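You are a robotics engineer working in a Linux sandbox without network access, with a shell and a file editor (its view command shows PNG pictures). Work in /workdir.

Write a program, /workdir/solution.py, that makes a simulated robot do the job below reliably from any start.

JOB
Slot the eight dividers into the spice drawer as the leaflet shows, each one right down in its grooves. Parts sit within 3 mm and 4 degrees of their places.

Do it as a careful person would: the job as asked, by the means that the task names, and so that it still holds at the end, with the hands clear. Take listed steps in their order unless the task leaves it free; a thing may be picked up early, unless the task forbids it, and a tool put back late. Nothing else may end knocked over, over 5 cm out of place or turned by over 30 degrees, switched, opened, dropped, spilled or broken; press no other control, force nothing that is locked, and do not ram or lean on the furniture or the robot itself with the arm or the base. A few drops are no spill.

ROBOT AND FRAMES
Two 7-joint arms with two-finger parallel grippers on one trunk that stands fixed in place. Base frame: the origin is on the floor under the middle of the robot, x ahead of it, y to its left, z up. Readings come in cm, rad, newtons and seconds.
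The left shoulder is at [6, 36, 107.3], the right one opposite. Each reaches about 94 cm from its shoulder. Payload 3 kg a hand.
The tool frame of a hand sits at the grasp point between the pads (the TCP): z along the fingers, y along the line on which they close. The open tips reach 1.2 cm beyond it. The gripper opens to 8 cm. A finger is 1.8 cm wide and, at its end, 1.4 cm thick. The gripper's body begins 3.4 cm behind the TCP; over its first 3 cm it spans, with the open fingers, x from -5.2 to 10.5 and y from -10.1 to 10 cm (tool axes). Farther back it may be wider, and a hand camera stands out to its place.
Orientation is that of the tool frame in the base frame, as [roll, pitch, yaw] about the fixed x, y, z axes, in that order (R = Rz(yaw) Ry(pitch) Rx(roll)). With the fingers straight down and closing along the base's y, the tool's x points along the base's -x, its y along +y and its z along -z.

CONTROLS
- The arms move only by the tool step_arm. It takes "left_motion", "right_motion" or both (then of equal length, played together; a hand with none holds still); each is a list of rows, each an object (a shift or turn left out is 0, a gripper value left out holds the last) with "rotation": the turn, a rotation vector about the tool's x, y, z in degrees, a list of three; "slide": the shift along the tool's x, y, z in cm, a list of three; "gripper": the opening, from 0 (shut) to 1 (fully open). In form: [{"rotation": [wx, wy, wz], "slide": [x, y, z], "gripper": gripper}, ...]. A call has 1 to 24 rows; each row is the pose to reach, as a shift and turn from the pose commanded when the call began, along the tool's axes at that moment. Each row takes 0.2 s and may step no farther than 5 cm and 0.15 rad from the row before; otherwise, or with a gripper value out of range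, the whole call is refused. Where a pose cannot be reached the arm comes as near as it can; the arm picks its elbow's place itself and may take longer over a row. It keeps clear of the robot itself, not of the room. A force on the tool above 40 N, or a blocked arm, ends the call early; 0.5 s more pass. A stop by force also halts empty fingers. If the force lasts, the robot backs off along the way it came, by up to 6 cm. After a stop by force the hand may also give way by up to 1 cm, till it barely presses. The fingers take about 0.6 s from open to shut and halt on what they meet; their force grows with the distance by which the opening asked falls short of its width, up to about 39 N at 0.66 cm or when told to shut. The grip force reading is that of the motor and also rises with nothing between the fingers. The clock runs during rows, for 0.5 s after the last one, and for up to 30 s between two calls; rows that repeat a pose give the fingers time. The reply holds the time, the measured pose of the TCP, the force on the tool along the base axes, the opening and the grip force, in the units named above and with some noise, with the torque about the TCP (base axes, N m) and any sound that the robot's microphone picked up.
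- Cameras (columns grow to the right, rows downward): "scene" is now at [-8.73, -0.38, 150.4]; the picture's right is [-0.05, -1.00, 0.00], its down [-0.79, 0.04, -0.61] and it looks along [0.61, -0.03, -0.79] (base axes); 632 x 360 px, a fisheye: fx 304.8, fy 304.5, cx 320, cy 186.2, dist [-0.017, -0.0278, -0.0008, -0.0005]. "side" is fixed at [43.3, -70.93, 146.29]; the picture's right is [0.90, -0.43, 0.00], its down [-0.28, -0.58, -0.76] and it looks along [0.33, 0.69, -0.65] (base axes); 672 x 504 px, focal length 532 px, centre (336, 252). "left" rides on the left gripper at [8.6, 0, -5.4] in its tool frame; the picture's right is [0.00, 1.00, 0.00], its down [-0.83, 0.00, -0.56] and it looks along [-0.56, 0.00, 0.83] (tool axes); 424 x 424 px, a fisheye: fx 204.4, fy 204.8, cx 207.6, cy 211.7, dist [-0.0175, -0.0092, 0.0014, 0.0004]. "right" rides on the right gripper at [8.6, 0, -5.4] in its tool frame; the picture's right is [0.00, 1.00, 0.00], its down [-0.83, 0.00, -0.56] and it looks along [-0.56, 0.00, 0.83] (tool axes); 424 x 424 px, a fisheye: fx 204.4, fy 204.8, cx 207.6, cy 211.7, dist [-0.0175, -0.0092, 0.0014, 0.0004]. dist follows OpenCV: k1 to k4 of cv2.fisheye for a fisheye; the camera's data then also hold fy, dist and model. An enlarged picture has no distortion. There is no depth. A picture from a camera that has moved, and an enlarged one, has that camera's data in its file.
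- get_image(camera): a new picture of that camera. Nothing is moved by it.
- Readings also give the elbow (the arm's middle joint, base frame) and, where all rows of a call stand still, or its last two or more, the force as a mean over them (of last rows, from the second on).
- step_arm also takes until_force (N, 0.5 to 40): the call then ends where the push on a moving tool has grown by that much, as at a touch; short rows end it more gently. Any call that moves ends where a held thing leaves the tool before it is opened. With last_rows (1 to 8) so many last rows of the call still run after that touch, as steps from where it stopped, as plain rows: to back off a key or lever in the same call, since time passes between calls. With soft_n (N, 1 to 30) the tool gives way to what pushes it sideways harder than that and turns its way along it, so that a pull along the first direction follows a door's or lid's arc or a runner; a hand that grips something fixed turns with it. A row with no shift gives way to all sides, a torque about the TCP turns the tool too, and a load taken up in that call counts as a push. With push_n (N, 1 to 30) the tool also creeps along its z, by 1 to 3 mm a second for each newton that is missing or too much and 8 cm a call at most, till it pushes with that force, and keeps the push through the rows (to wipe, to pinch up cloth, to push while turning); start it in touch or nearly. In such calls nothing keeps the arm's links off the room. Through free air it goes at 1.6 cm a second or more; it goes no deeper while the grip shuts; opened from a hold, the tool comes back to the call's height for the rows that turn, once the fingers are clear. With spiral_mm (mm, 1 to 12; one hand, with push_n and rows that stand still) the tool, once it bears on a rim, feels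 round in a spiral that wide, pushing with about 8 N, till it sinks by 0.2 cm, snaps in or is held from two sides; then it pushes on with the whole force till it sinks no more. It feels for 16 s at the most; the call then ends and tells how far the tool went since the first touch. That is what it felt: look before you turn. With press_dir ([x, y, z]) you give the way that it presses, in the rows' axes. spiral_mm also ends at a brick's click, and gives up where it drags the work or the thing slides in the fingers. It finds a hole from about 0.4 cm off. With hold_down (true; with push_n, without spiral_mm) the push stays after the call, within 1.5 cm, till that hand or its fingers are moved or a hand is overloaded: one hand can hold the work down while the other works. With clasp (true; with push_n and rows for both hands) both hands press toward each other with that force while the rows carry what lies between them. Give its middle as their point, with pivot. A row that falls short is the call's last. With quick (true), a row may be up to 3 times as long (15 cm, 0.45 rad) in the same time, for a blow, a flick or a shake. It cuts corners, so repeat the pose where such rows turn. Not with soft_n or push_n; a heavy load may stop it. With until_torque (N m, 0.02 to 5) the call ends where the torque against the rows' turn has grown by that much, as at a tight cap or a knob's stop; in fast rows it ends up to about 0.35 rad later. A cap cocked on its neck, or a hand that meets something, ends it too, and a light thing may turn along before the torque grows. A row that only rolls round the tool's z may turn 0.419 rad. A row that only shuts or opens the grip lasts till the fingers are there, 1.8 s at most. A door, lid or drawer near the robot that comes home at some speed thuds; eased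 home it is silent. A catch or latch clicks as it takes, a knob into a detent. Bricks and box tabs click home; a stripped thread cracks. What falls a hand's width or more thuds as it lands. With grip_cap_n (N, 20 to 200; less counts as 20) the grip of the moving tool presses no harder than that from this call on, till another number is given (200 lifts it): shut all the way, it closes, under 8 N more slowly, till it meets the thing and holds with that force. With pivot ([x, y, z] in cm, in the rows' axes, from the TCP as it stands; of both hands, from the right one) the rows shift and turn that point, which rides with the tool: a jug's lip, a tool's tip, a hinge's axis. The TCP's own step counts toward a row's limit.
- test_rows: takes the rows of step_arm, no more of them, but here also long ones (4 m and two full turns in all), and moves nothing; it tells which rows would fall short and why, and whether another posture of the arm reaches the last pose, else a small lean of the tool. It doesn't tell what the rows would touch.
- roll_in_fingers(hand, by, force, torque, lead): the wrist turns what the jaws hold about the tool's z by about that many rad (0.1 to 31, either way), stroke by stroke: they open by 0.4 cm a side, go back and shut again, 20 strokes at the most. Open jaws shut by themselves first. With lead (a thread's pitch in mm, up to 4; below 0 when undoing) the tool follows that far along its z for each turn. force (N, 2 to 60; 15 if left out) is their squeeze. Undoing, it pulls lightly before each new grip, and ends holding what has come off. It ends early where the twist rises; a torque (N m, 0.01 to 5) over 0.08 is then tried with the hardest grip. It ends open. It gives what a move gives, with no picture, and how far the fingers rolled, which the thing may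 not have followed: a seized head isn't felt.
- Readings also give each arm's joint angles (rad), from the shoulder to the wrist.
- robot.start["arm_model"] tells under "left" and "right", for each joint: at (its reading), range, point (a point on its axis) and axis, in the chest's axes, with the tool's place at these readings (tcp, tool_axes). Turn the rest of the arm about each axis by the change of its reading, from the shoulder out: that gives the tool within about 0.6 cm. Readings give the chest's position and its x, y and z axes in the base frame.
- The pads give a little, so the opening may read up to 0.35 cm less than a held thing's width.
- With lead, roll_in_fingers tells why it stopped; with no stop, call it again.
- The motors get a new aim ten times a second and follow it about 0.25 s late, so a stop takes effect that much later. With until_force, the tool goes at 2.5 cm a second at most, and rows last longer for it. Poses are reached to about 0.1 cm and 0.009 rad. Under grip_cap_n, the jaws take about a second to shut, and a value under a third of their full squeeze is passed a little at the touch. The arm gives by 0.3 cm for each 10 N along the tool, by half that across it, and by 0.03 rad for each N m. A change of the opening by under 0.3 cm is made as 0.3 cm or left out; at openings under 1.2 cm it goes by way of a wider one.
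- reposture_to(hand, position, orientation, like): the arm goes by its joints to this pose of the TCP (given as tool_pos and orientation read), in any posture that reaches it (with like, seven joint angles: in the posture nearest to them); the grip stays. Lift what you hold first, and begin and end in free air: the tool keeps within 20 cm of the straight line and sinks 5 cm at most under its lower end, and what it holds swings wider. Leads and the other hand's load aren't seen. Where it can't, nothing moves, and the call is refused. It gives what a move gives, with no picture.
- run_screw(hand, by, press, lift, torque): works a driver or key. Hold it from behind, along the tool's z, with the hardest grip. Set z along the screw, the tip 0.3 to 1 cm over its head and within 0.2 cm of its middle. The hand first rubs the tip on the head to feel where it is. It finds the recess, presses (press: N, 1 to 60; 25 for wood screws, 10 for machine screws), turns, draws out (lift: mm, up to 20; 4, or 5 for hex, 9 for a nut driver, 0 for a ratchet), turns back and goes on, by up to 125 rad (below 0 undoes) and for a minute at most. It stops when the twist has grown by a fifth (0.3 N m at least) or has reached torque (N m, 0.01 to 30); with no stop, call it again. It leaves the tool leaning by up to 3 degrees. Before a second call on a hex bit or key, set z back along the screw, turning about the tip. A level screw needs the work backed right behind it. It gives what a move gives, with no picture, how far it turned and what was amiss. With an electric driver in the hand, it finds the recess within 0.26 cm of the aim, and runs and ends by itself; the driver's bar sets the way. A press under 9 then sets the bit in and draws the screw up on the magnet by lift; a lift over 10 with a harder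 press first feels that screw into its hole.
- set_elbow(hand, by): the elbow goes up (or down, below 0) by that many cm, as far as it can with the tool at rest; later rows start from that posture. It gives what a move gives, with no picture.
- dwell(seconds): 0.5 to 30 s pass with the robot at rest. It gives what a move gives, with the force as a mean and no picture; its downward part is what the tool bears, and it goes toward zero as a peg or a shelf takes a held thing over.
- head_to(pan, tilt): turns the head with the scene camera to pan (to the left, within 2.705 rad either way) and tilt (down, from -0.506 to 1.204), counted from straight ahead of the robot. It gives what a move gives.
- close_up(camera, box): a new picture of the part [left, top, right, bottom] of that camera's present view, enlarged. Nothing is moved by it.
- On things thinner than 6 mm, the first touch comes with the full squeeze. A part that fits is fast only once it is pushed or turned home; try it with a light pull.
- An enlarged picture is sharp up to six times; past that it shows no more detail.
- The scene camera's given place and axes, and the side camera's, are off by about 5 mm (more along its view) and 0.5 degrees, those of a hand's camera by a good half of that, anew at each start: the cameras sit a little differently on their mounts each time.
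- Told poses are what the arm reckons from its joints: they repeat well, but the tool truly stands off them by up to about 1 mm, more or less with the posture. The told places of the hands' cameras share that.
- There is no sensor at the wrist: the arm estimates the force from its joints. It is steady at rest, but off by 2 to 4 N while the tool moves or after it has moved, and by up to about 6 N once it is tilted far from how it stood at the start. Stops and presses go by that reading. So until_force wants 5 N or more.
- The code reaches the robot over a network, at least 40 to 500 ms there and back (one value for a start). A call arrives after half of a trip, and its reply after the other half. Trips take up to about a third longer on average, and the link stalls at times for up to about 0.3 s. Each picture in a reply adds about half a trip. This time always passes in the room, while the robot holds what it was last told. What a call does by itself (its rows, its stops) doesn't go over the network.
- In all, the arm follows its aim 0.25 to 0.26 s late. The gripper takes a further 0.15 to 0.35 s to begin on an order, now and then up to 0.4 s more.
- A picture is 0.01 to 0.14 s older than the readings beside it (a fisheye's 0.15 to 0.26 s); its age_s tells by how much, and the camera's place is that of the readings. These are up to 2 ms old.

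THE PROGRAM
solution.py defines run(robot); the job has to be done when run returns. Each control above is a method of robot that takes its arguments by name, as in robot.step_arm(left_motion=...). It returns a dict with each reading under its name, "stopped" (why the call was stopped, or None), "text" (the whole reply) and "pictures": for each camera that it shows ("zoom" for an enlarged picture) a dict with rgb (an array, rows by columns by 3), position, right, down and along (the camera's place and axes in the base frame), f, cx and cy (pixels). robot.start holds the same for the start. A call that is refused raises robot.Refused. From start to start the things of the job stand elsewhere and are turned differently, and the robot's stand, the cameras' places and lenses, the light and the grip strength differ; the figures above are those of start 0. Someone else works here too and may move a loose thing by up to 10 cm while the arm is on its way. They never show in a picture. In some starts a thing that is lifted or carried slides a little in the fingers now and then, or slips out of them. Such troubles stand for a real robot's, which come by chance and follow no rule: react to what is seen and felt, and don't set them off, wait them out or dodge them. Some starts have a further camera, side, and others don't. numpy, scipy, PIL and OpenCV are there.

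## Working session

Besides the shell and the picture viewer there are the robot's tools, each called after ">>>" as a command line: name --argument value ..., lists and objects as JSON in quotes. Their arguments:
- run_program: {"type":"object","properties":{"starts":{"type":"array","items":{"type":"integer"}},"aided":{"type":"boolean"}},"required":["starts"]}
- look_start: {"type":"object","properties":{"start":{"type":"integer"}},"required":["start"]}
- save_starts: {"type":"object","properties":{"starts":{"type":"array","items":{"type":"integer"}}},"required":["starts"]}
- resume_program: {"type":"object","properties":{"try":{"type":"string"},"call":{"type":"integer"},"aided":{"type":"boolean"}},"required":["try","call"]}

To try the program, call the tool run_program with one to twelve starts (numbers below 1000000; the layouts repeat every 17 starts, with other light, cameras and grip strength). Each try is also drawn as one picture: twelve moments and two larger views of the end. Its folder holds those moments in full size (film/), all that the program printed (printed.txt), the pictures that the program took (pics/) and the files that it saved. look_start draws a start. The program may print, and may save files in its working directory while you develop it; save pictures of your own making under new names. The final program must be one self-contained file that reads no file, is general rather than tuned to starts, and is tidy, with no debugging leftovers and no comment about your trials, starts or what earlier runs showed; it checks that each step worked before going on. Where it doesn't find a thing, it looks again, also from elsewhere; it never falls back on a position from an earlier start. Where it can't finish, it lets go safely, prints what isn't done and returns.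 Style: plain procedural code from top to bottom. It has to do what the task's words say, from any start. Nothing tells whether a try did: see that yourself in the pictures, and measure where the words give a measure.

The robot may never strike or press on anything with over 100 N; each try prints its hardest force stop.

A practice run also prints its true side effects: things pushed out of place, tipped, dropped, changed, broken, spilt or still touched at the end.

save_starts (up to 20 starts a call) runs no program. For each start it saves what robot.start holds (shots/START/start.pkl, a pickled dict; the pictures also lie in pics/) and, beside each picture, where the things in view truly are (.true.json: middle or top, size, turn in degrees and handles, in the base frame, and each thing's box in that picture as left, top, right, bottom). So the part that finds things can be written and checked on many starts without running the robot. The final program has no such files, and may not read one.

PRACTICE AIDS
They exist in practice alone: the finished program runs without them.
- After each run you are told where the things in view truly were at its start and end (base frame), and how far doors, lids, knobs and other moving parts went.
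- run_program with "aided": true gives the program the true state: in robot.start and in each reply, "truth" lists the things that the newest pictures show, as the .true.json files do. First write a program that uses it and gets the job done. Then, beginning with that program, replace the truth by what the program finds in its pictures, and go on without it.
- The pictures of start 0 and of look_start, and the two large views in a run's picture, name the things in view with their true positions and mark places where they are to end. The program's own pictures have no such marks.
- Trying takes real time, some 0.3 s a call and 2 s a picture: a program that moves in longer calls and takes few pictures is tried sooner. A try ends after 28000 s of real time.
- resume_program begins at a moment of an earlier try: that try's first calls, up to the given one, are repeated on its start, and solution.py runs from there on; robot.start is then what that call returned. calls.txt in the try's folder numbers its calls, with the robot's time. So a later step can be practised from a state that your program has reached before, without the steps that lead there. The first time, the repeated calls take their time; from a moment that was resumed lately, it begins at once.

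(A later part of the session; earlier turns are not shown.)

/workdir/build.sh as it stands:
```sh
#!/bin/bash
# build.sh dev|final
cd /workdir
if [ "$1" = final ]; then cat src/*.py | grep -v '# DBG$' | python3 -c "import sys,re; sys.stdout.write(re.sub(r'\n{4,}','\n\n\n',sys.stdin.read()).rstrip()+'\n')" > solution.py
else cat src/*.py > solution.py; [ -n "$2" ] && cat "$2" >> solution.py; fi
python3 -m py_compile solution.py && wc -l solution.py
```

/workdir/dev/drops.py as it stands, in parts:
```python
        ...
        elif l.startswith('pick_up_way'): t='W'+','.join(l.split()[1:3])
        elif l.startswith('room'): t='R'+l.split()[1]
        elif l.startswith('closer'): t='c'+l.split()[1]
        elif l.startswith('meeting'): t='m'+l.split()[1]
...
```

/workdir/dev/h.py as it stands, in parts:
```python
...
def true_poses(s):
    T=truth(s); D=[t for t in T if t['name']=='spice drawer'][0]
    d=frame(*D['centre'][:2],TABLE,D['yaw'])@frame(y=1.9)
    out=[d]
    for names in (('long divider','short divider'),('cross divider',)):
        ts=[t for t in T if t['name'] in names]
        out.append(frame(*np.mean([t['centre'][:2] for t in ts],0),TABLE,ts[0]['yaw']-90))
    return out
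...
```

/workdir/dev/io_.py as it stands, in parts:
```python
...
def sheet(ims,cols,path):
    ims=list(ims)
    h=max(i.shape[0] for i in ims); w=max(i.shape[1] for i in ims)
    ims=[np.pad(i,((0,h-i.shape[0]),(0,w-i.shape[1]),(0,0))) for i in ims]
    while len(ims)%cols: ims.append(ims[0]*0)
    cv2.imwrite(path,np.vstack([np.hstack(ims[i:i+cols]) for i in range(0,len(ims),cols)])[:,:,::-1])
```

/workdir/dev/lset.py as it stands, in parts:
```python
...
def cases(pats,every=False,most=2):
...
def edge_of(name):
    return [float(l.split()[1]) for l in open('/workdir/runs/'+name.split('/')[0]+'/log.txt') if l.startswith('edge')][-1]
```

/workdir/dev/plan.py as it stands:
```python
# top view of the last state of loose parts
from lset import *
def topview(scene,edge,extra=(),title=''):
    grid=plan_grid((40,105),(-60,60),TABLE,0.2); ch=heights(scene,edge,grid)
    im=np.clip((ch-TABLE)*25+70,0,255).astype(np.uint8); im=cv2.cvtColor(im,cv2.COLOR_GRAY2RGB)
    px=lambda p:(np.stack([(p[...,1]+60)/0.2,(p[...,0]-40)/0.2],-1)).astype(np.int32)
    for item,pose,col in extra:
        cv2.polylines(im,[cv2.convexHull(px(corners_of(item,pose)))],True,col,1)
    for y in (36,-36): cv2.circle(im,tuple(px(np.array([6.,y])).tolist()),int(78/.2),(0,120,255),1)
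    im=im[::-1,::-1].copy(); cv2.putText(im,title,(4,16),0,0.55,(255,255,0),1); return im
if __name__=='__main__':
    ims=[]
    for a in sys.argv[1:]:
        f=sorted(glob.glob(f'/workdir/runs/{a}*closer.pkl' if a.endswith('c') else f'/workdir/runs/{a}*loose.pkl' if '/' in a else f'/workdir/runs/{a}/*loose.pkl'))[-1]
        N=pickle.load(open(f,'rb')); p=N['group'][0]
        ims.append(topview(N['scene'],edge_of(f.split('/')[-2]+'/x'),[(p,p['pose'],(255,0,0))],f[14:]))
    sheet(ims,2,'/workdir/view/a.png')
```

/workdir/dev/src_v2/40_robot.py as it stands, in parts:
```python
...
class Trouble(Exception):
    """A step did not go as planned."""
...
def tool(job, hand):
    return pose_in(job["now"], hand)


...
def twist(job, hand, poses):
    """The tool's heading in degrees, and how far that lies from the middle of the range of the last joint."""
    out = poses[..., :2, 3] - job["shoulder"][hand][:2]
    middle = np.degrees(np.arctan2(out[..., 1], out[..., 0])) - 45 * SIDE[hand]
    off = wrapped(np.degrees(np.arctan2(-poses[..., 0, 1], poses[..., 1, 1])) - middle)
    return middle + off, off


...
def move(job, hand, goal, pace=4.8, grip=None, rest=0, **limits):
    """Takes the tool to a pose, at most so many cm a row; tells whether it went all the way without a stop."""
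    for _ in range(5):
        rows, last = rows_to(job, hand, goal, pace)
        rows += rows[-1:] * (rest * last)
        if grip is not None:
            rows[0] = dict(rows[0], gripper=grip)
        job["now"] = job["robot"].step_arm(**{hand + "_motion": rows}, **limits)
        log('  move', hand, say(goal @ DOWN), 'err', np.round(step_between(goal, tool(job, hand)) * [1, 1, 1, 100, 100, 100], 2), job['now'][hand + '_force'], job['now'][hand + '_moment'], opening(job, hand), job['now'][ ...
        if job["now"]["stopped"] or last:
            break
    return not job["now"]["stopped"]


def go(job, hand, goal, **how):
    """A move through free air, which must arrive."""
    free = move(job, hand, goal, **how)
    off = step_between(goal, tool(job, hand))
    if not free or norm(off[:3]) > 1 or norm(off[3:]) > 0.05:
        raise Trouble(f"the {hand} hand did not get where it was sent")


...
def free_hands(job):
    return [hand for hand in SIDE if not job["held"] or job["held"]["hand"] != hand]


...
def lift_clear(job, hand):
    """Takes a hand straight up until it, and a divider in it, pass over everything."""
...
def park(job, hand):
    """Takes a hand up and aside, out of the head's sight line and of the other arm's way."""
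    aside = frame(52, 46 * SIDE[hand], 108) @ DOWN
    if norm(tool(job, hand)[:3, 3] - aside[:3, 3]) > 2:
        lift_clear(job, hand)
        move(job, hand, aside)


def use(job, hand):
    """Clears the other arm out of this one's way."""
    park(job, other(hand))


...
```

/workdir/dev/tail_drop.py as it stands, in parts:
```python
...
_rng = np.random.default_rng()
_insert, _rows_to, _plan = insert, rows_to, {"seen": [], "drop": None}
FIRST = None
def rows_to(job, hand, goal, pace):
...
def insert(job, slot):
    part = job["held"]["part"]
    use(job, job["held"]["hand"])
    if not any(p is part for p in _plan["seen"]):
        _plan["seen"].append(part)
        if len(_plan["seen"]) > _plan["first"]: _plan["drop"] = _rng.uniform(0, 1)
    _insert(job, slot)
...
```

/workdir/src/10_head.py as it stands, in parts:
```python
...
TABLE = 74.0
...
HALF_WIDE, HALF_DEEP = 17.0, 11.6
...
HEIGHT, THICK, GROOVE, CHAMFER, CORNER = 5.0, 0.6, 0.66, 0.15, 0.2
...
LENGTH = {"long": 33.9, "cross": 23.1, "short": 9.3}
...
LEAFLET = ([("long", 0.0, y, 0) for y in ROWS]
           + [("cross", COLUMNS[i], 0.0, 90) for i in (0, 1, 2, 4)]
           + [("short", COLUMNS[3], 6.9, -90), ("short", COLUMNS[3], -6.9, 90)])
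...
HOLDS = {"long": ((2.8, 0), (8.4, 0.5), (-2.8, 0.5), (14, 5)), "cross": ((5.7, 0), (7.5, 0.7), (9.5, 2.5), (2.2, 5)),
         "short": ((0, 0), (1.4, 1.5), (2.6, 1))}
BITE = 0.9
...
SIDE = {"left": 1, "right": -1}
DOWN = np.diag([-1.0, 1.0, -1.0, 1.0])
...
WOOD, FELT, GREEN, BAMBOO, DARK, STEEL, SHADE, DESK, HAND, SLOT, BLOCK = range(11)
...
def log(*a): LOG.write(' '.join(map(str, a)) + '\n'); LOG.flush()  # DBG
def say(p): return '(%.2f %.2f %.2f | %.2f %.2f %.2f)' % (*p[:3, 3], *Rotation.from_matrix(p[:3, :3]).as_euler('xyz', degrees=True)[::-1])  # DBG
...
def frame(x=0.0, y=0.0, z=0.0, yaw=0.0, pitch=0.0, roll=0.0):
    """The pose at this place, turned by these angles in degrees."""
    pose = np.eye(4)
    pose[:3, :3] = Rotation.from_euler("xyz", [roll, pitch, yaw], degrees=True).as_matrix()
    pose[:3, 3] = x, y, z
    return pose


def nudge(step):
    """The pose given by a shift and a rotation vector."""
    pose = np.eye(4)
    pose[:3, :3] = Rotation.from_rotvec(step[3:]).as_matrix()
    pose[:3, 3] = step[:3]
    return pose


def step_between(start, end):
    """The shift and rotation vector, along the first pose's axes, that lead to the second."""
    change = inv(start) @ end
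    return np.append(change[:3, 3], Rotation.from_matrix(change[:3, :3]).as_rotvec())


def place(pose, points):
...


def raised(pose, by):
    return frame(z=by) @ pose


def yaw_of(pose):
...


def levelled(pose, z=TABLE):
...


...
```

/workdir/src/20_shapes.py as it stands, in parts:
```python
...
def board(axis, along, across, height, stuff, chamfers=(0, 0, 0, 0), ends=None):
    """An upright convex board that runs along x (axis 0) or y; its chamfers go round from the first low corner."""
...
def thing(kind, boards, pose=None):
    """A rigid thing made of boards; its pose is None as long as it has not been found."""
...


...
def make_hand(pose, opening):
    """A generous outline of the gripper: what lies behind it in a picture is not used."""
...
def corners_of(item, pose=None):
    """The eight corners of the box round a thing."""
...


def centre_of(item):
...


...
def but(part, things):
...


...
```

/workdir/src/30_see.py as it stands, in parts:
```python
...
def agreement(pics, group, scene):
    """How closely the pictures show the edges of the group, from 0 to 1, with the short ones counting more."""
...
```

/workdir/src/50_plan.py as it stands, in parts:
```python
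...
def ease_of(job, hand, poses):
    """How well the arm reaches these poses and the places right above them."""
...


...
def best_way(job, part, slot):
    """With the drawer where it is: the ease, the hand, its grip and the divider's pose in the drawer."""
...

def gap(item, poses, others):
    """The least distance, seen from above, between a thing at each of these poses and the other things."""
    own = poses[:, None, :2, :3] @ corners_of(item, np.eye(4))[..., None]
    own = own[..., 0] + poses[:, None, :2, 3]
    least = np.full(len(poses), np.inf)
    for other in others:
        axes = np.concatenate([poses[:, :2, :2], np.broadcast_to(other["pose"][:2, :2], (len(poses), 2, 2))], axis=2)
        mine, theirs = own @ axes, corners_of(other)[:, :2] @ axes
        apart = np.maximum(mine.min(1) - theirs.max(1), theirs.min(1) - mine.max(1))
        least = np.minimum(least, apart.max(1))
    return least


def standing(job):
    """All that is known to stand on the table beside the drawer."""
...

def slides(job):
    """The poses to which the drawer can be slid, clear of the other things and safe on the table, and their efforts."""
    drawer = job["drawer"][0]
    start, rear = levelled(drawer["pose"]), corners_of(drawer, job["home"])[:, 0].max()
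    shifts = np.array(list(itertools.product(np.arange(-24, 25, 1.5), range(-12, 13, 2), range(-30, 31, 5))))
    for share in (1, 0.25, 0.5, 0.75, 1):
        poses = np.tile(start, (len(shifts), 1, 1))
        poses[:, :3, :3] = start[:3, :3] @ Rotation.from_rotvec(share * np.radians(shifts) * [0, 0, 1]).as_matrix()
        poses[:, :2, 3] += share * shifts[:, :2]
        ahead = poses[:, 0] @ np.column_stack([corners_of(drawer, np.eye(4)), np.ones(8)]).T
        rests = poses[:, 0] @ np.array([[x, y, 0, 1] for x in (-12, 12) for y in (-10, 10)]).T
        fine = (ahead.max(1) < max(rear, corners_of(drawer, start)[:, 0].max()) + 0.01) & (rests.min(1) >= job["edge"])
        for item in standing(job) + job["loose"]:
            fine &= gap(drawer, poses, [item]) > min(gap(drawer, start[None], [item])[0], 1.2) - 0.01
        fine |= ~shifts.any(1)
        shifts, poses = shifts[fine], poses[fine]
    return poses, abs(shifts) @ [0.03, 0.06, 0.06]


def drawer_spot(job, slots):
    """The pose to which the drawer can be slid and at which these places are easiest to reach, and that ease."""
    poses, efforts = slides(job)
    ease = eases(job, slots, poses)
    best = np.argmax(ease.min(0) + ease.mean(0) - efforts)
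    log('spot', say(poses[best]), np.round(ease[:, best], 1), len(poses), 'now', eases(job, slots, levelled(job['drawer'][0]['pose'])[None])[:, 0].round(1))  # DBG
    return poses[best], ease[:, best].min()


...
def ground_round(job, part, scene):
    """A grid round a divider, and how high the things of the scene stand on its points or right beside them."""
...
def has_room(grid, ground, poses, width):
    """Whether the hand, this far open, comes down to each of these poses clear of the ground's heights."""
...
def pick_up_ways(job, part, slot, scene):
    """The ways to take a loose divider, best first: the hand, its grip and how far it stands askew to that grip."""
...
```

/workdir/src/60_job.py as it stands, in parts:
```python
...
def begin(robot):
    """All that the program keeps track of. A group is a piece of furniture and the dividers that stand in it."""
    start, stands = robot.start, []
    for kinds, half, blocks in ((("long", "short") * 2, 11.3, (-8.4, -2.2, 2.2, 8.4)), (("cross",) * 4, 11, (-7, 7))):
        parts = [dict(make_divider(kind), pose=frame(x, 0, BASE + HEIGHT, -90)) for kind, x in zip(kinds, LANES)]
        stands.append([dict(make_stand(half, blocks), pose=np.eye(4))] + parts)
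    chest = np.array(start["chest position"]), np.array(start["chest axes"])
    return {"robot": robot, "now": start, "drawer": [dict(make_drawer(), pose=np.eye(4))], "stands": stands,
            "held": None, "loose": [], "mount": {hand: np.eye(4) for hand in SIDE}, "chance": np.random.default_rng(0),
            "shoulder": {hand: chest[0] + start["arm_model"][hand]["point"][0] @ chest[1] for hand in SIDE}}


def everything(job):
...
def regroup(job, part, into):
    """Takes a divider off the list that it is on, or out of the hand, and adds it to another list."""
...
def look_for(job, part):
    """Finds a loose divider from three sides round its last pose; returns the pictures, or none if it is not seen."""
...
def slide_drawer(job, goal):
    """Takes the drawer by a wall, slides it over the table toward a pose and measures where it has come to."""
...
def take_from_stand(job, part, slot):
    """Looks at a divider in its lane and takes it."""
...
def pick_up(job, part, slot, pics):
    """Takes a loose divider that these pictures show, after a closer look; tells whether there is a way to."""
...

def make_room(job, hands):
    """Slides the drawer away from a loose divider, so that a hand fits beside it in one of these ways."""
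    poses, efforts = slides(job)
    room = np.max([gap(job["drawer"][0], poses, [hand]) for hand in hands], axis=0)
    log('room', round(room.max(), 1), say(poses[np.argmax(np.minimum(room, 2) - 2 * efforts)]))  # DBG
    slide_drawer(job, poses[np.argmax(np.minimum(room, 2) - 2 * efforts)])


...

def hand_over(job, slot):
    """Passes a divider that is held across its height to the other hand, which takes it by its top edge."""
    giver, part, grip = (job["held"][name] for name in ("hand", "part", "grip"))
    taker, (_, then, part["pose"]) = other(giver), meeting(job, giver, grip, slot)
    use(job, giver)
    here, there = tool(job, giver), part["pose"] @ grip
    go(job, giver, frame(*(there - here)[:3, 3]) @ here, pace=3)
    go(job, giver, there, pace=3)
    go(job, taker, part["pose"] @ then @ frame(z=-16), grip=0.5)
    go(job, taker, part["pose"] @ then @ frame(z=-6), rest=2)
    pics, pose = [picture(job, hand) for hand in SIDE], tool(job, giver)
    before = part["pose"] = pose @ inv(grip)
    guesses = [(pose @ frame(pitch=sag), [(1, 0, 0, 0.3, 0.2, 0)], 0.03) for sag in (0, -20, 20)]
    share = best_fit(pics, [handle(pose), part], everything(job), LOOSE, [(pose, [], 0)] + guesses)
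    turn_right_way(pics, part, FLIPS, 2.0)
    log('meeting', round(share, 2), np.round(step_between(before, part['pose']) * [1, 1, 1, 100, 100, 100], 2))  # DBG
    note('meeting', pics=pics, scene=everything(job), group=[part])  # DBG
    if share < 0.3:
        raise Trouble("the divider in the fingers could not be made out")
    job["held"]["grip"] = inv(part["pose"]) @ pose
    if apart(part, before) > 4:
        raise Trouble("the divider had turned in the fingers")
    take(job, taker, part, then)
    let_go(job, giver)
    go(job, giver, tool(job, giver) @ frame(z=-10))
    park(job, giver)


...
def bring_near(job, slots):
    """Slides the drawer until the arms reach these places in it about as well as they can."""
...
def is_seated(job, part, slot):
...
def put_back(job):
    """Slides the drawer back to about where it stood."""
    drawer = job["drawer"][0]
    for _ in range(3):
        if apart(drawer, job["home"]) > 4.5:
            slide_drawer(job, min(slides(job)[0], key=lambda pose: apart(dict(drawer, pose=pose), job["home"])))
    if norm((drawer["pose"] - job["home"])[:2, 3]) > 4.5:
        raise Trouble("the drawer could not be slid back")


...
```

View /workdir/view/a.png

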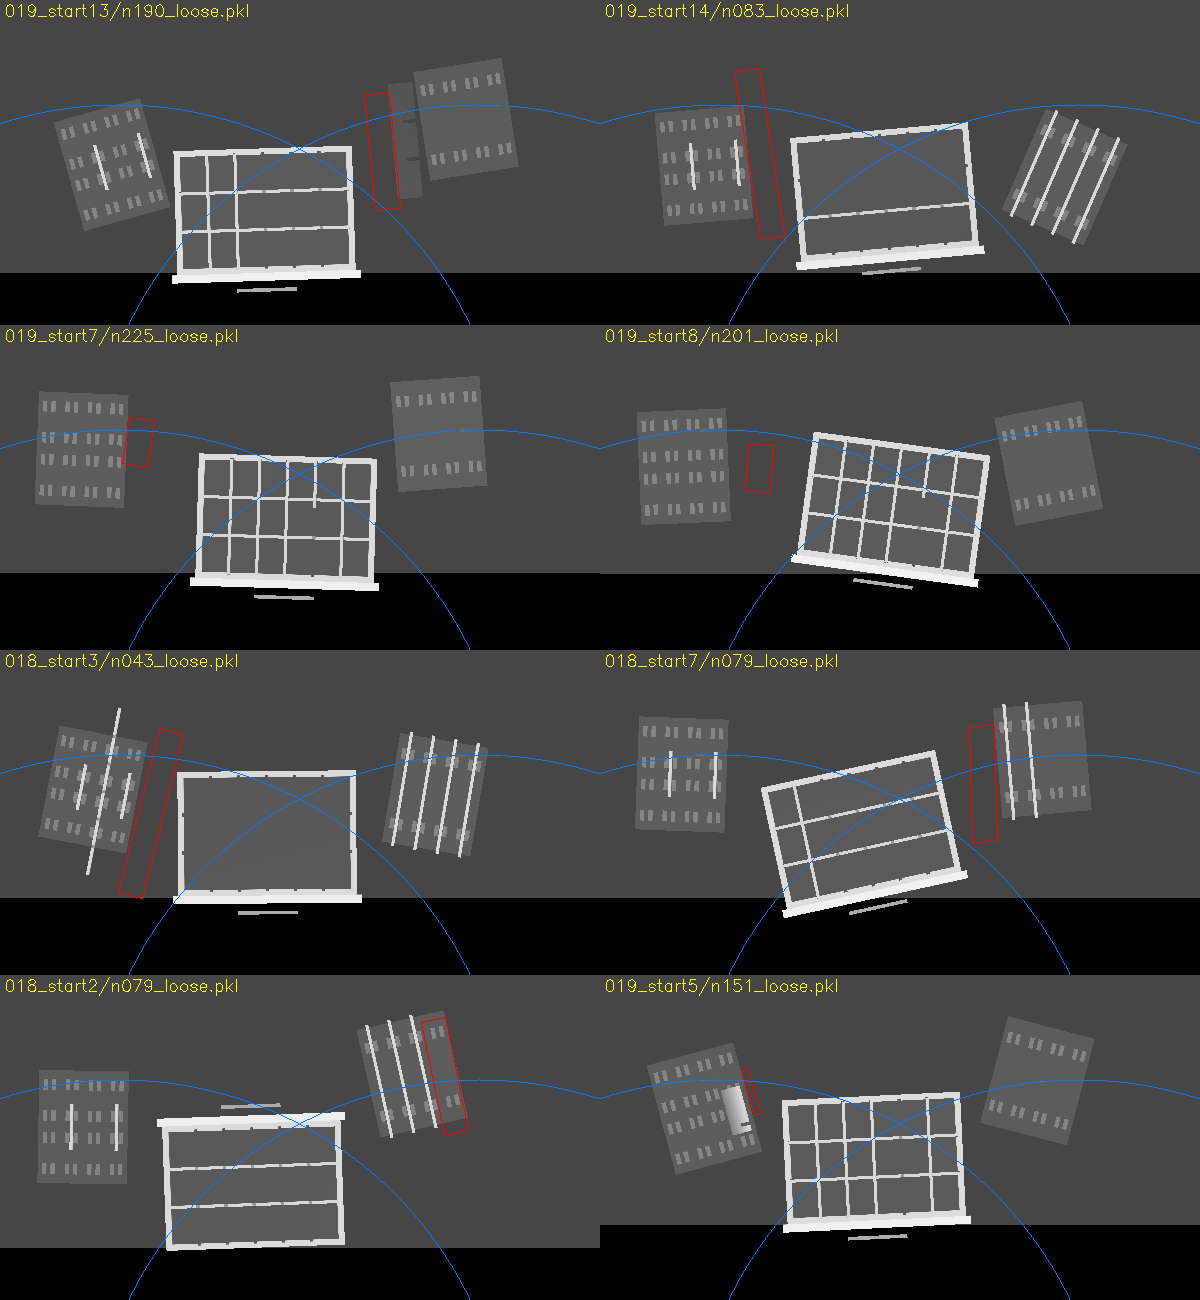

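```bash
cd /workdir; cp -r src dev/src_v3; python3 - <<'E'
import re
def sub(f,a,b):
    s=open(f).read(); assert s.count(a)==1,(f,a,s.count(a)); open(f,'w').write(s.replace(a,b))
sub('src/10_head.py','"short": ((0, 0), (1.4, 1.5), (2.6, 1))}','"short": ((0, 0), (1.4, 1.5), (2.6, 7))}')
sub('src/40_robot.py','''    """Clears the other arm out of this one's way."""
    park(job, other(hand))
''','''    """Clears the other arm out of this one's way, and unwinds this one if its shoulder has swung round."""
    park(job, other(hand))
    joints = hand + "_joint angles"
    if hand in free_hands(job) and max(abs(job["now"][joints][i]) for i in (0, 2)) > 1.5:
        park(job, hand)
        log('unwind', hand, job['now'][joints])  # DBG
        job["now"] = job["robot"].reposture_to(hand=hand, position=job["now"][hand + "_tool_pos"],
                                               orientation=job["now"][hand + "_orientation"],
                                               like=job["robot"].start[joints])
''')
sub('src/40_robot.py',"job['now'][hand + '_finger_force'], job['now']['stopped'], job['now']['text'][-200:]","job['now'][hand + '_finger_force'], 'J', np.round(job['now'][hand + '_joint angles'][:3], 1), 'T', job['now']['time'], job['now']['stopped'], job['now']['text'][-200:]")
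sub('src/50_plan.py','''    own = poses[:, None, :2, :3] @ corners_of(item, np.eye(4))[..., None]
    own = own[..., 0] + poses[:, None, :2, 3]
    least = np.full(len(poses), np.inf)
    for other in others:
        axes = np.concatenate([poses[:, :2, :2], np.broadcast_to(other["pose"][:2, :2], (len(poses), 2, 2))], axis=2)
        mine, theirs = own @ axes, corners_of(other)[:, :2] @ axes
        apart = np.maximum(mine.min(1) - theirs.max(1), theirs.min(1) - mine.max(1))
        least = np.minimum(least, apart.max(1))
    return least
''','''    own = corners_of(item, np.eye(4)) @ poses[:, :2, :3].transpose(0, 2, 1) + poses[:, None, :2, 3]
    least = np.full(len(poses), np.inf)
    for obstacle in others:
        its_axes = np.broadcast_to(levelled(obstacle["pose"])[:2, :2], (len(poses), 2, 2))
        axes = np.concatenate([poses[:, :2, :2], its_axes], axis=2)
        mine, theirs = own @ axes, corners_of(obstacle)[:, :2] @ axes
        least = np.minimum(least, np.maximum(mine.min(1) - theirs.max(1), theirs.min(1) - mine.max(1)).max(1))
    return least
''')
s=open('src/50_plan.py').read()
a=s.index('def slides(job):'); b=s.index('def drawer_spot')
s=s[:a]+'''def slides(job, item, others, spare, foot):
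    """The poses to which a thing can be slid, keeping so far from the others and its foot (half its length and
    breadth) on the table, and the effort of each."""
    start = levelled(item["pose"])
    rear = max(corners_of(job["drawer"][0], job["home"])[:, 0].max(), corners_of(item, start)[:, 0].max())
    shifts = np.array(list(itertools.product(np.arange(-24, 25, 1.5), range(-12, 13, 1), range(-30, 31, 5))))
    for share in (1, 0.25, 0.5, 0.75, 1):
        poses = np.tile(start, (len(shifts), 1, 1))
        poses[:, :3, :3] = start[:3, :3] @ Rotation.from_rotvec(share * np.radians(shifts) * [0, 0, 1]).as_matrix()
        poses[:, :2, 3] += share * shifts[:, :2]
        fine = (poses[:, 0, :3] @ corners_of(item, np.eye(4)).T).max(1) + poses[:, 0, 3] < rear + 0.01
        fine &= poses[:, 0, 3] - abs(poses[:, 0, :2]) @ foot >= job["edge"]
        for obstacle in others:
            fine &= gap(item, poses, [obstacle]) > min(gap(item, start[None], [obstacle])[0], spare) - 0.01
        fine |= ~shifts.any(1)
        shifts, poses = shifts[fine], poses[fine]
    return poses, abs(shifts) @ [0.03, 0.06, 0.06]


def drawer_slides(job):
    return slides(job, job["drawer"][0], standing(job) + job["loose"], 1.2, (12, 10))


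'''+s[b:]
s=s.replace('poses, efforts = slides(job)','poses, efforts = drawer_slides(job)')
s=s.rstrip('\n')+'''


def drag_way(job, part, scene):
    """How a divider that lies flat on the table is best dragged to where a hand fits round its near end: the hand,
    and its poses with the fingertips on the divider's face at the start and at the end. None if there is no gain."""
    half, middle, heading = LENGTH[part["kind"]] / 2, centre_of(part), yaw_of(part["pose"])
    start = frame(*middle[:2], TABLE, heading + 180 * (abs(heading) < 90))
    plate = thing("plate", [board(0, (-half, half), (-HEIGHT / 2, HEIGHT / 2), (0, THICK), BAMBOO)], start)
    poses, efforts = slides(job, plate, scene, -0.1, (half / 4 + 2.5, 2.5))
    merits = gap(make_hand(None, HEIGHT), poses @ frame(x=half - 1.5), scene).clip(None, 1.5) - efforts / 2
    if abs(part["pose"][2, 1]) < 0.9 or middle[2] > TABLE + 1.6 or merits.max() < merits[efforts.argmin()] + 0.5:
        return None
    (grid, ground), end, options = ground_round(job, part, scene), poses[merits.argmax()], []
    path = np.array([start @ nudge(share * step_between(start, end)) for share in np.linspace(0, 1, 7)])
    for hand, near, turn, lean in itertools.product(SIDE, (0, (half - 4.65) / 2), (-90, 90), (0, 10, -10, 20, -20)):
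        presses = path @ frame(near, 0, middle[2] - TABLE + 1.5, turn, lean) @ DOWN
        ease = ease_of(job, hand, presses).min() - abs(lean) / 5 - near / 4
        if ease > -50 and np.ptp(twist(job, hand, presses)[0]) < 90 and has_room(grid, ground, presses, 6).all():
            options.append((ease, hand, presses[0], presses[-1]))
    log('drag_way', say(start), say(end), round(merits[efforts.argmin()], 1), round(merits.max(), 1), len(options))  # DBG
    return max(options, key=lambda option: option[0])[1:] if options else None


'''
open('src/50_plan.py','w').write(s)

s=open('src/60_job.py').read()
a=s.index('def make_room'); b=s.index('def hand_over')
s=s[:a]+'''def drag(job, part, hand, start, end):
    """Presses the spread fingertips on a divider that lies flat, and drags it over the table."""
    use(job, hand)
    lift_clear(job, hand)
    go(job, hand, raised(start, 12), grip=0.75)
    go(job, hand, raised(start, 1.5), pace=2.5, until_force=10)
    move(job, hand, raised(start, -1), pace=0.5, until_force=5)
    move(job, hand, raised(end, tool(job, hand)[2, 3] - end[2, 3]), pace=1.5, push_n=8)
    part["pose"] = tool(job, hand) @ inv(start) @ part["pose"]
    lift_clear(job, hand)


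def make_room(job, part):
    """Drags a loose divider into the open, or else slides the drawer away from it; tells whether either was of use."""
    way = drag_way(job, part, but(part, everything(job)))
    if way:
        drag(job, part, *way)
        return True
    poses, efforts = drawer_slides(job)
    merits = gap(job["drawer"][0], poses, [part]).clip(None, 8) - efforts
    log('room', round(merits[efforts.argmin()], 1), round(merits.max(), 1), say(poses[merits.argmax()]))  # DBG
    if merits.max() < merits[efforts.argmin()] + 1:
        return False
    slide_drawer(job, poses[merits.argmax()])
    return True


def fetch(job, slot):
    """Takes a divider for this place: a fallen one if it can be had, else the one in its stand nearest the drawer."""
    for part in job["loose"][::-1]:
        pics = look_for(job, part)
        if pics and is_seated(job, part, slot):
            return regroup(job, part, job["drawer"])
        if pics and pick_up(job, part, slot, pics):
            return
        if all(abs(place(inv(job["drawer"][0]["pose"]), centre_of(part))[:2]) < (HALF_WIDE, HALF_DEEP)):
            raise Trouble(f"the {part['kind']} divider that fell into the drawer could not be taken")
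        if pics and make_room(job, part):
            raise Trouble(f"there was no room round the fallen {part['kind']} divider")
    spares = [item for item in standing(job) if item["kind"] == slot[0]]
    if not spares:
        raise Trouble(f"the fallen {slot[0]} divider could not be taken")
    part = min(spares, key=lambda item: (best_way(job, item, slot)[0] < -50, abs(item["pose"][1, 3])))
    if best_way(job, part, slot)[0] < -50:
        bring_near(job, [slot])
    take_from_stand(job, part, slot)


'''+s[b:]
s=s.replace('min(slides(job)[0], key=lambda pose: apart(dict(drawer, pose=pose), job["home"])))','min(poses, key=lambda pose: apart(dict(drawer, pose=pose), job["home"])))').replace('''        if apart(drawer, job["home"]) > 4.5:
''','''        if apart(drawer, job["home"]) > 4.5:
            poses, _ = drawer_slides(job)
''')
open('src/60_job.py','w').write(s)
E
cat > dev/td.py <<'E'
# offline: drag planning on recorded loose cases
from plan import *
def mkjob(name,scene,part):
    k=[i for i,t in enumerate(scene) if t['kind']=='stand']
    home=true_poses(int(name.split('/')[0].split('start')[1]))[0]
    return {'drawer':scene[:k[0]],'stands':[scene[k[0]:k[1]],scene[k[1]:]],'held':None,'loose':[part],'home':home,'edge':edge_of(name),'chance':np.random.default_rng(0),'mishaps':0,'shoulder':{'left':np.array([6,36,107.3]),'right':np.array([6,-36,107.3])}}
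if __name__=='__main__':
  ims=[]
  for name,pics,part,scene,t in cases(sys.argv[1:],most=1):
    if t['centre'][2]>75.6 or abs(t['tilt']-90)>25: continue
    part['pose']=frame(*t['centre'],t['yaw'],0,t['tilt'])@frame(z=2.5)
    alt=frame(*t['centre'],t['yaw'],0,-t['tilt'])@frame(z=2.5)
    if agreement(pics,[dict(part,pose=alt)],scene+[dict(part,pose=alt)])>agreement(pics,[part],scene+[part]): part['pose']=alt
    job=mkjob(name,scene,part); t0=time.time(); p0=part['pose']
    w=drag_way(job,part,scene); extra=[(part,p0,(255,0,0))]; s=''
    if w:
        hand,a,b=w; part['pose']=frame(*centre_of(part)[:2],0)@frame(z=74.3)@frame(yaw=yaw_of(p0),roll=90*np.sign(p0[2,1]))@frame(z=2.5); part['pose']=b@inv(a)@part['pose']
        extra+=[(part,part['pose'],(0,255,0)),(make_hand(None,6),a,(255,255,0))]
        slot=[x for x in LEAFLET if x[0]==part['kind']][0]
        s='%s lean %.0f ways %d'%(hand,np.degrees(np.arccos(-a[2,2])),len(pick_up_ways(job,part,slot,everything(job))))
    print(name,t['centre'],t['tilt'],s,'%.1fs'%(time.time()-t0))
    ims.append(topview(scene,job['edge'],extra,name+' '+s))
  sheet(ims,3,'/workdir/view/a.png')
E
cd dev; export OMP_NUM_THREADS=1; python3 td.py 017 018 019 | cut -c1-200
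```

```text
017_start0/n043 [73.0, 29.1, 74.8] 103 left lean 0 ways 200 5.0s
017_start10/n075 [69.9, -16.1, 74.3] 90 right lean 0 ways 52 2.1s
017_start2/n105 [59.8, 37.0, 74.8] 95 left lean 0 ways 15 1.4s
017_start6/n024 [66.4, 26.2, 75.6] 93  0.2s
018_start3/n022 [72.3, 29.8, 74.3] 90 left lean 0 ways 200 4.9s
018_start7/n058 [78.3, -17.0, 74.3] 90  0.5s
019_start11/n070 [67.6, -20.5, 74.3] 90 right lean 0 ways 58 2.4s
019_start11/n075 [67.8, -20.7, 74.3] 90  0.3s
019_start13/n092 [76.6, -21.1, 74.3] 90 right lean 0 ways 102 2.8s
019_start13/n112 [74.4, -16.3, 74.5] 85  0.2s
019_start13/n115 [76.6, -21.1, 74.3] 90 right lean 0 ways 84 2.8s
019_start13/n124 [77.5, -19.8, 75.1] 92 right lean 0 ways 200 4.7s
019_start13/n140 [74.5, -16.3, 74.3] 90 right lean 10 ways 0 1.1s
019_start14/n038 [74.2, 28.0, 74.8] 104 left lean 0 ways 200 5.0s
019_start2/n046 [76.7, -13.1, 74.8] 103 right lean 0 ways 146 3.6s
019_start2/n067 [76.7, -13.1, 74.8] 103 right lean 0 ways 146 3.4s
019_start2/n072 [79.3, -11.3, 75.2] 102  0.5s
019_start2/n075 [76.7, -13.0, 74.8] 103  0.5s
019_start2/n099 [79.2, -11.2, 75.2] 102 right lean 10 ways 0 1.2s
019_start2/n108 [70.3, -9.2, 74.7] 79 right lean 0 ways 170 4.2s
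019_start7/n081 [76.5, -16.4, 74.3] 90  0.6s
019_start7/n146 [81.6, 32.3, 74.8] 100  0.6s
019_start7/n175 [81.6, 32.3, 74.8] 100 left lean 0 ways 10 1.3s
019_start8/n126 [76.2, 28.1, 74.3] 90  0.5s
019_start8/n151 [76.2, 28.1, 74.3] 90 left lean 10 ways 0 0.9s
```

View /workdir/view/a.png

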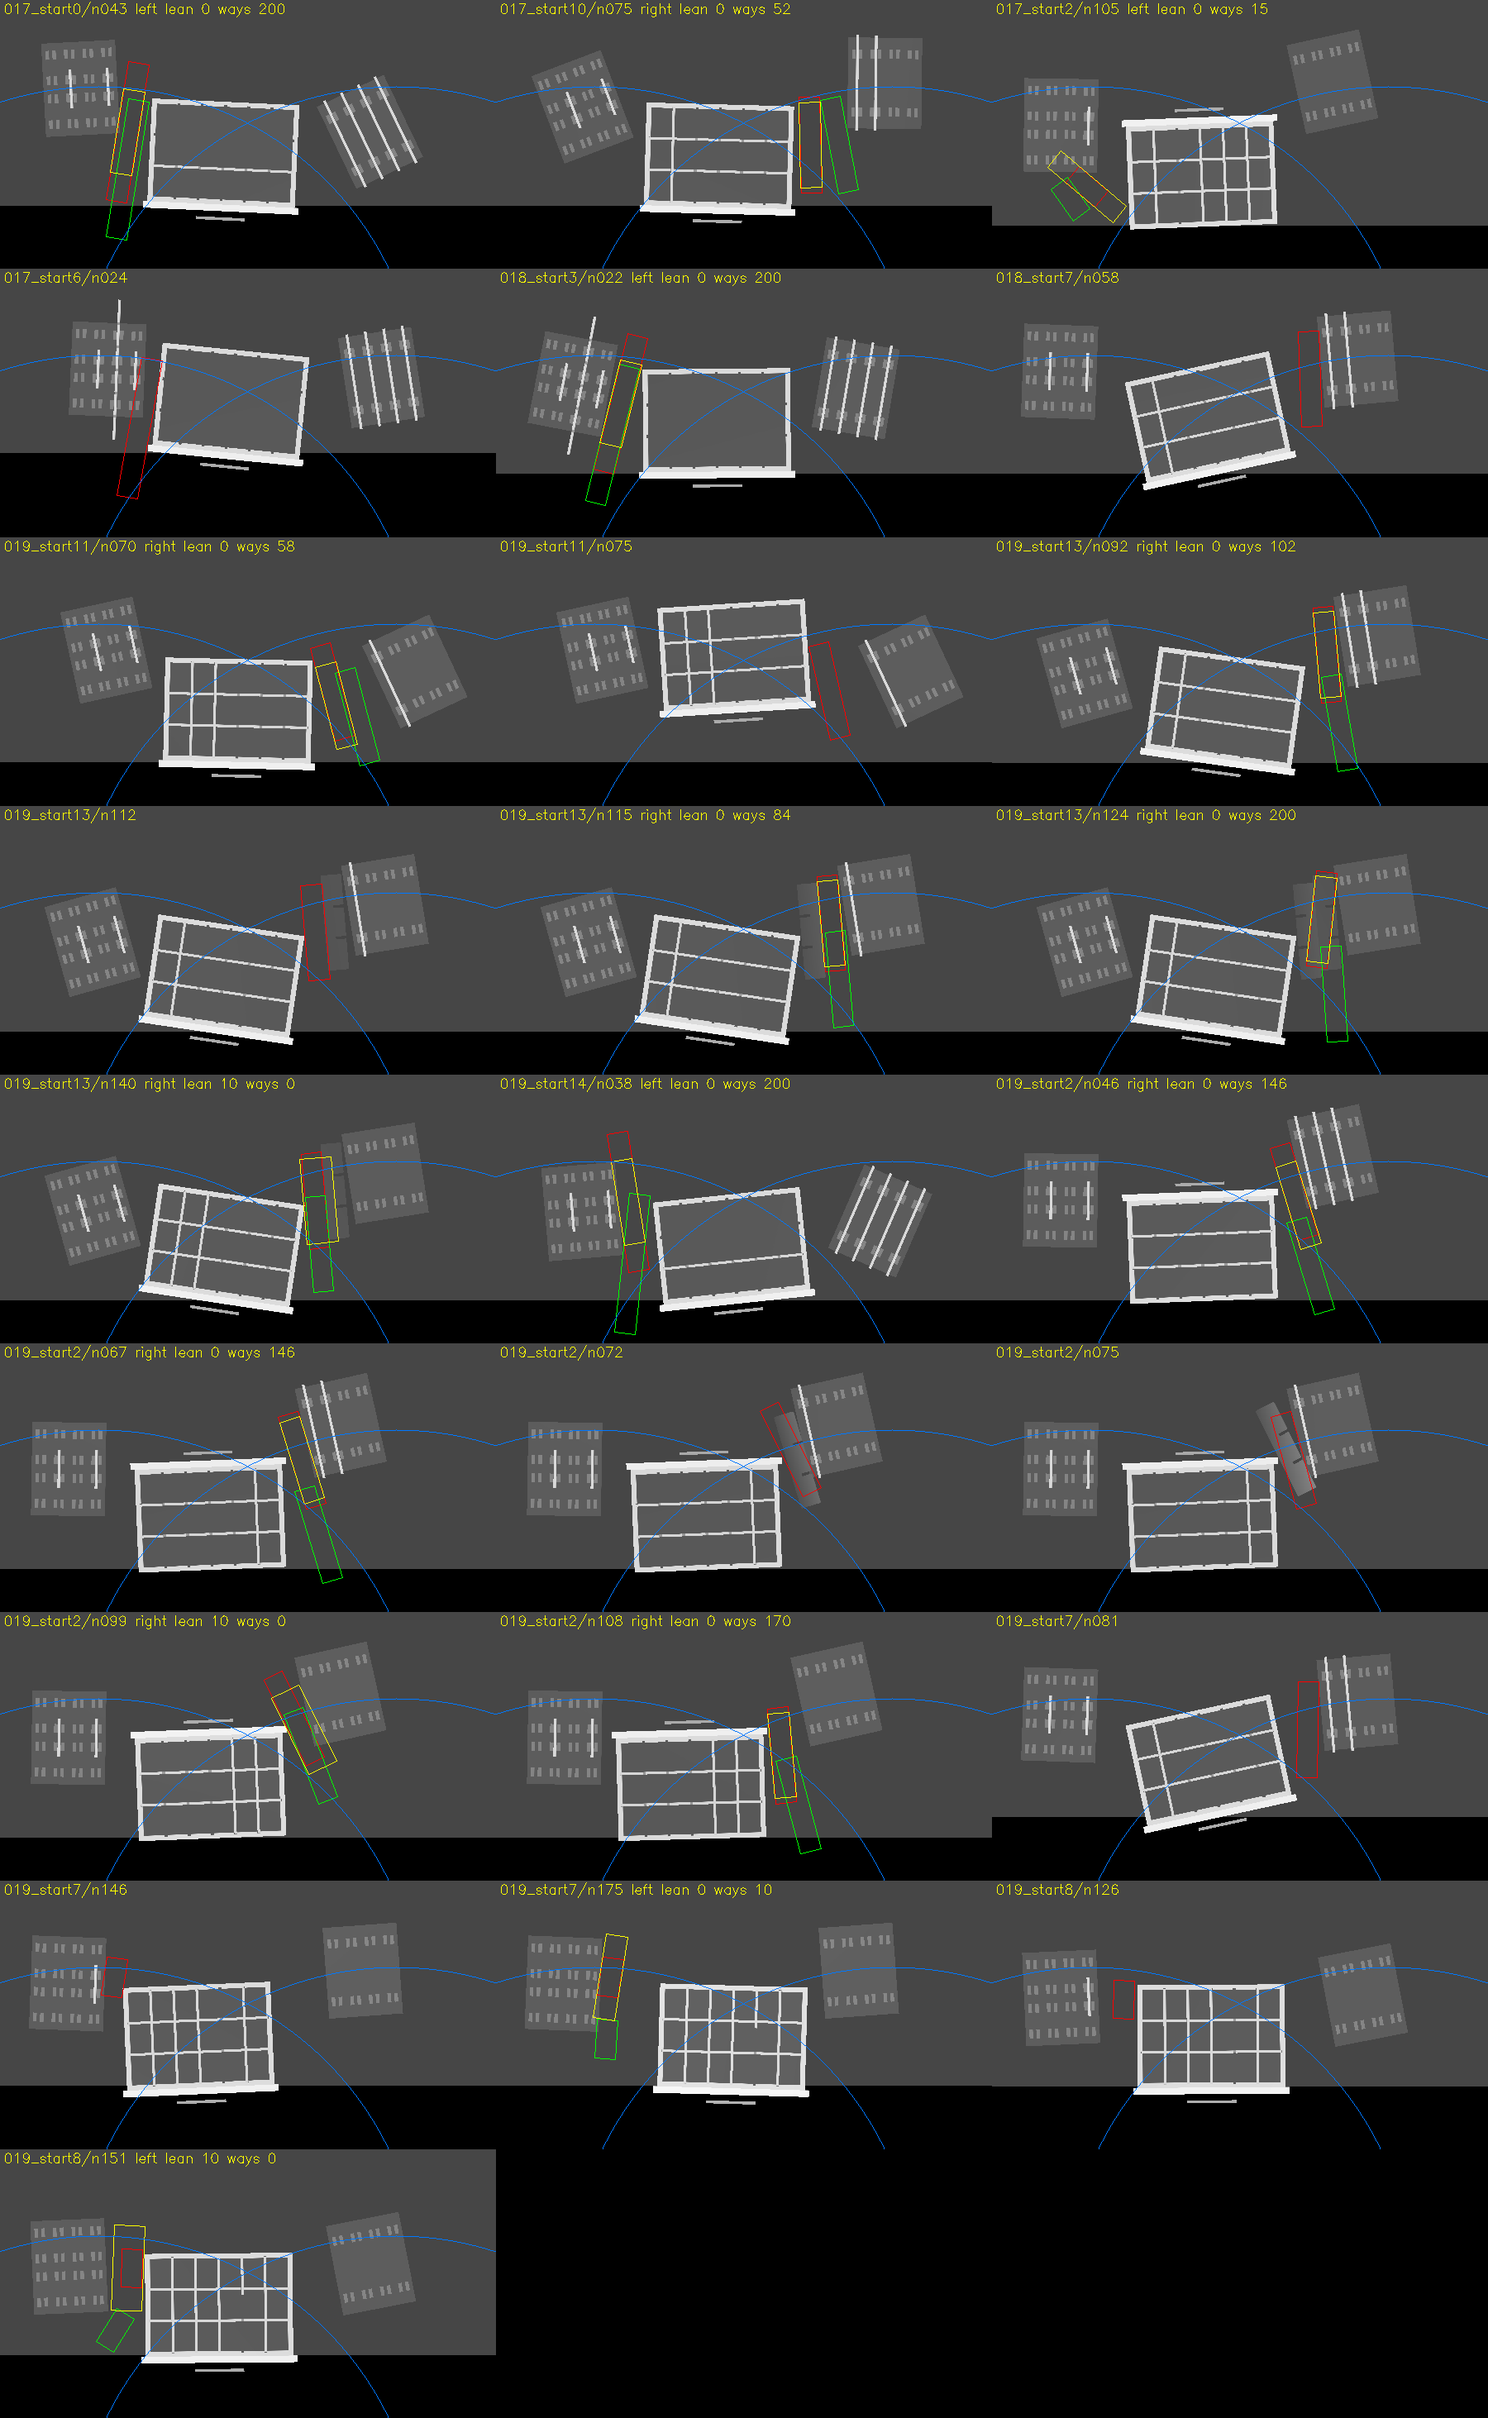

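```bash
cd /workdir; python3 - <<'E'
s=open('dev/tail_drop.py').read()
s=s.replace('''if len(_plan["seen"]) > _plan["first"]: _plan["drop"] = _rng.uniform(0, 1)''','''if len(_plan["seen"]) > _plan["first"] and not job["loose"]: _plan["drop"] = _rng.uniform(*RANGE)''').replace('FIRST = None','FIRST, RANGE = None, (0.05, 0.5)')
open('dev/tail_drop.py','w').write(s)
s=open('dev/drops.py').read()
s=s.replace("        elif l.startswith('closer')","        elif l.startswith('drag_way'): t='G'+','.join(l.split()[-3:])\n        elif l.startswith('unwind'): t='UNWIND'\n        elif l.startswith('closer')").replace("t='R'+l.split()[1]","t='R'+','.join(l.split()[1:3])")
open('dev/drops.py','w').write(s)
E
./build.sh dev dev/tail_drop.py
```

```text
1540 solution.py
```

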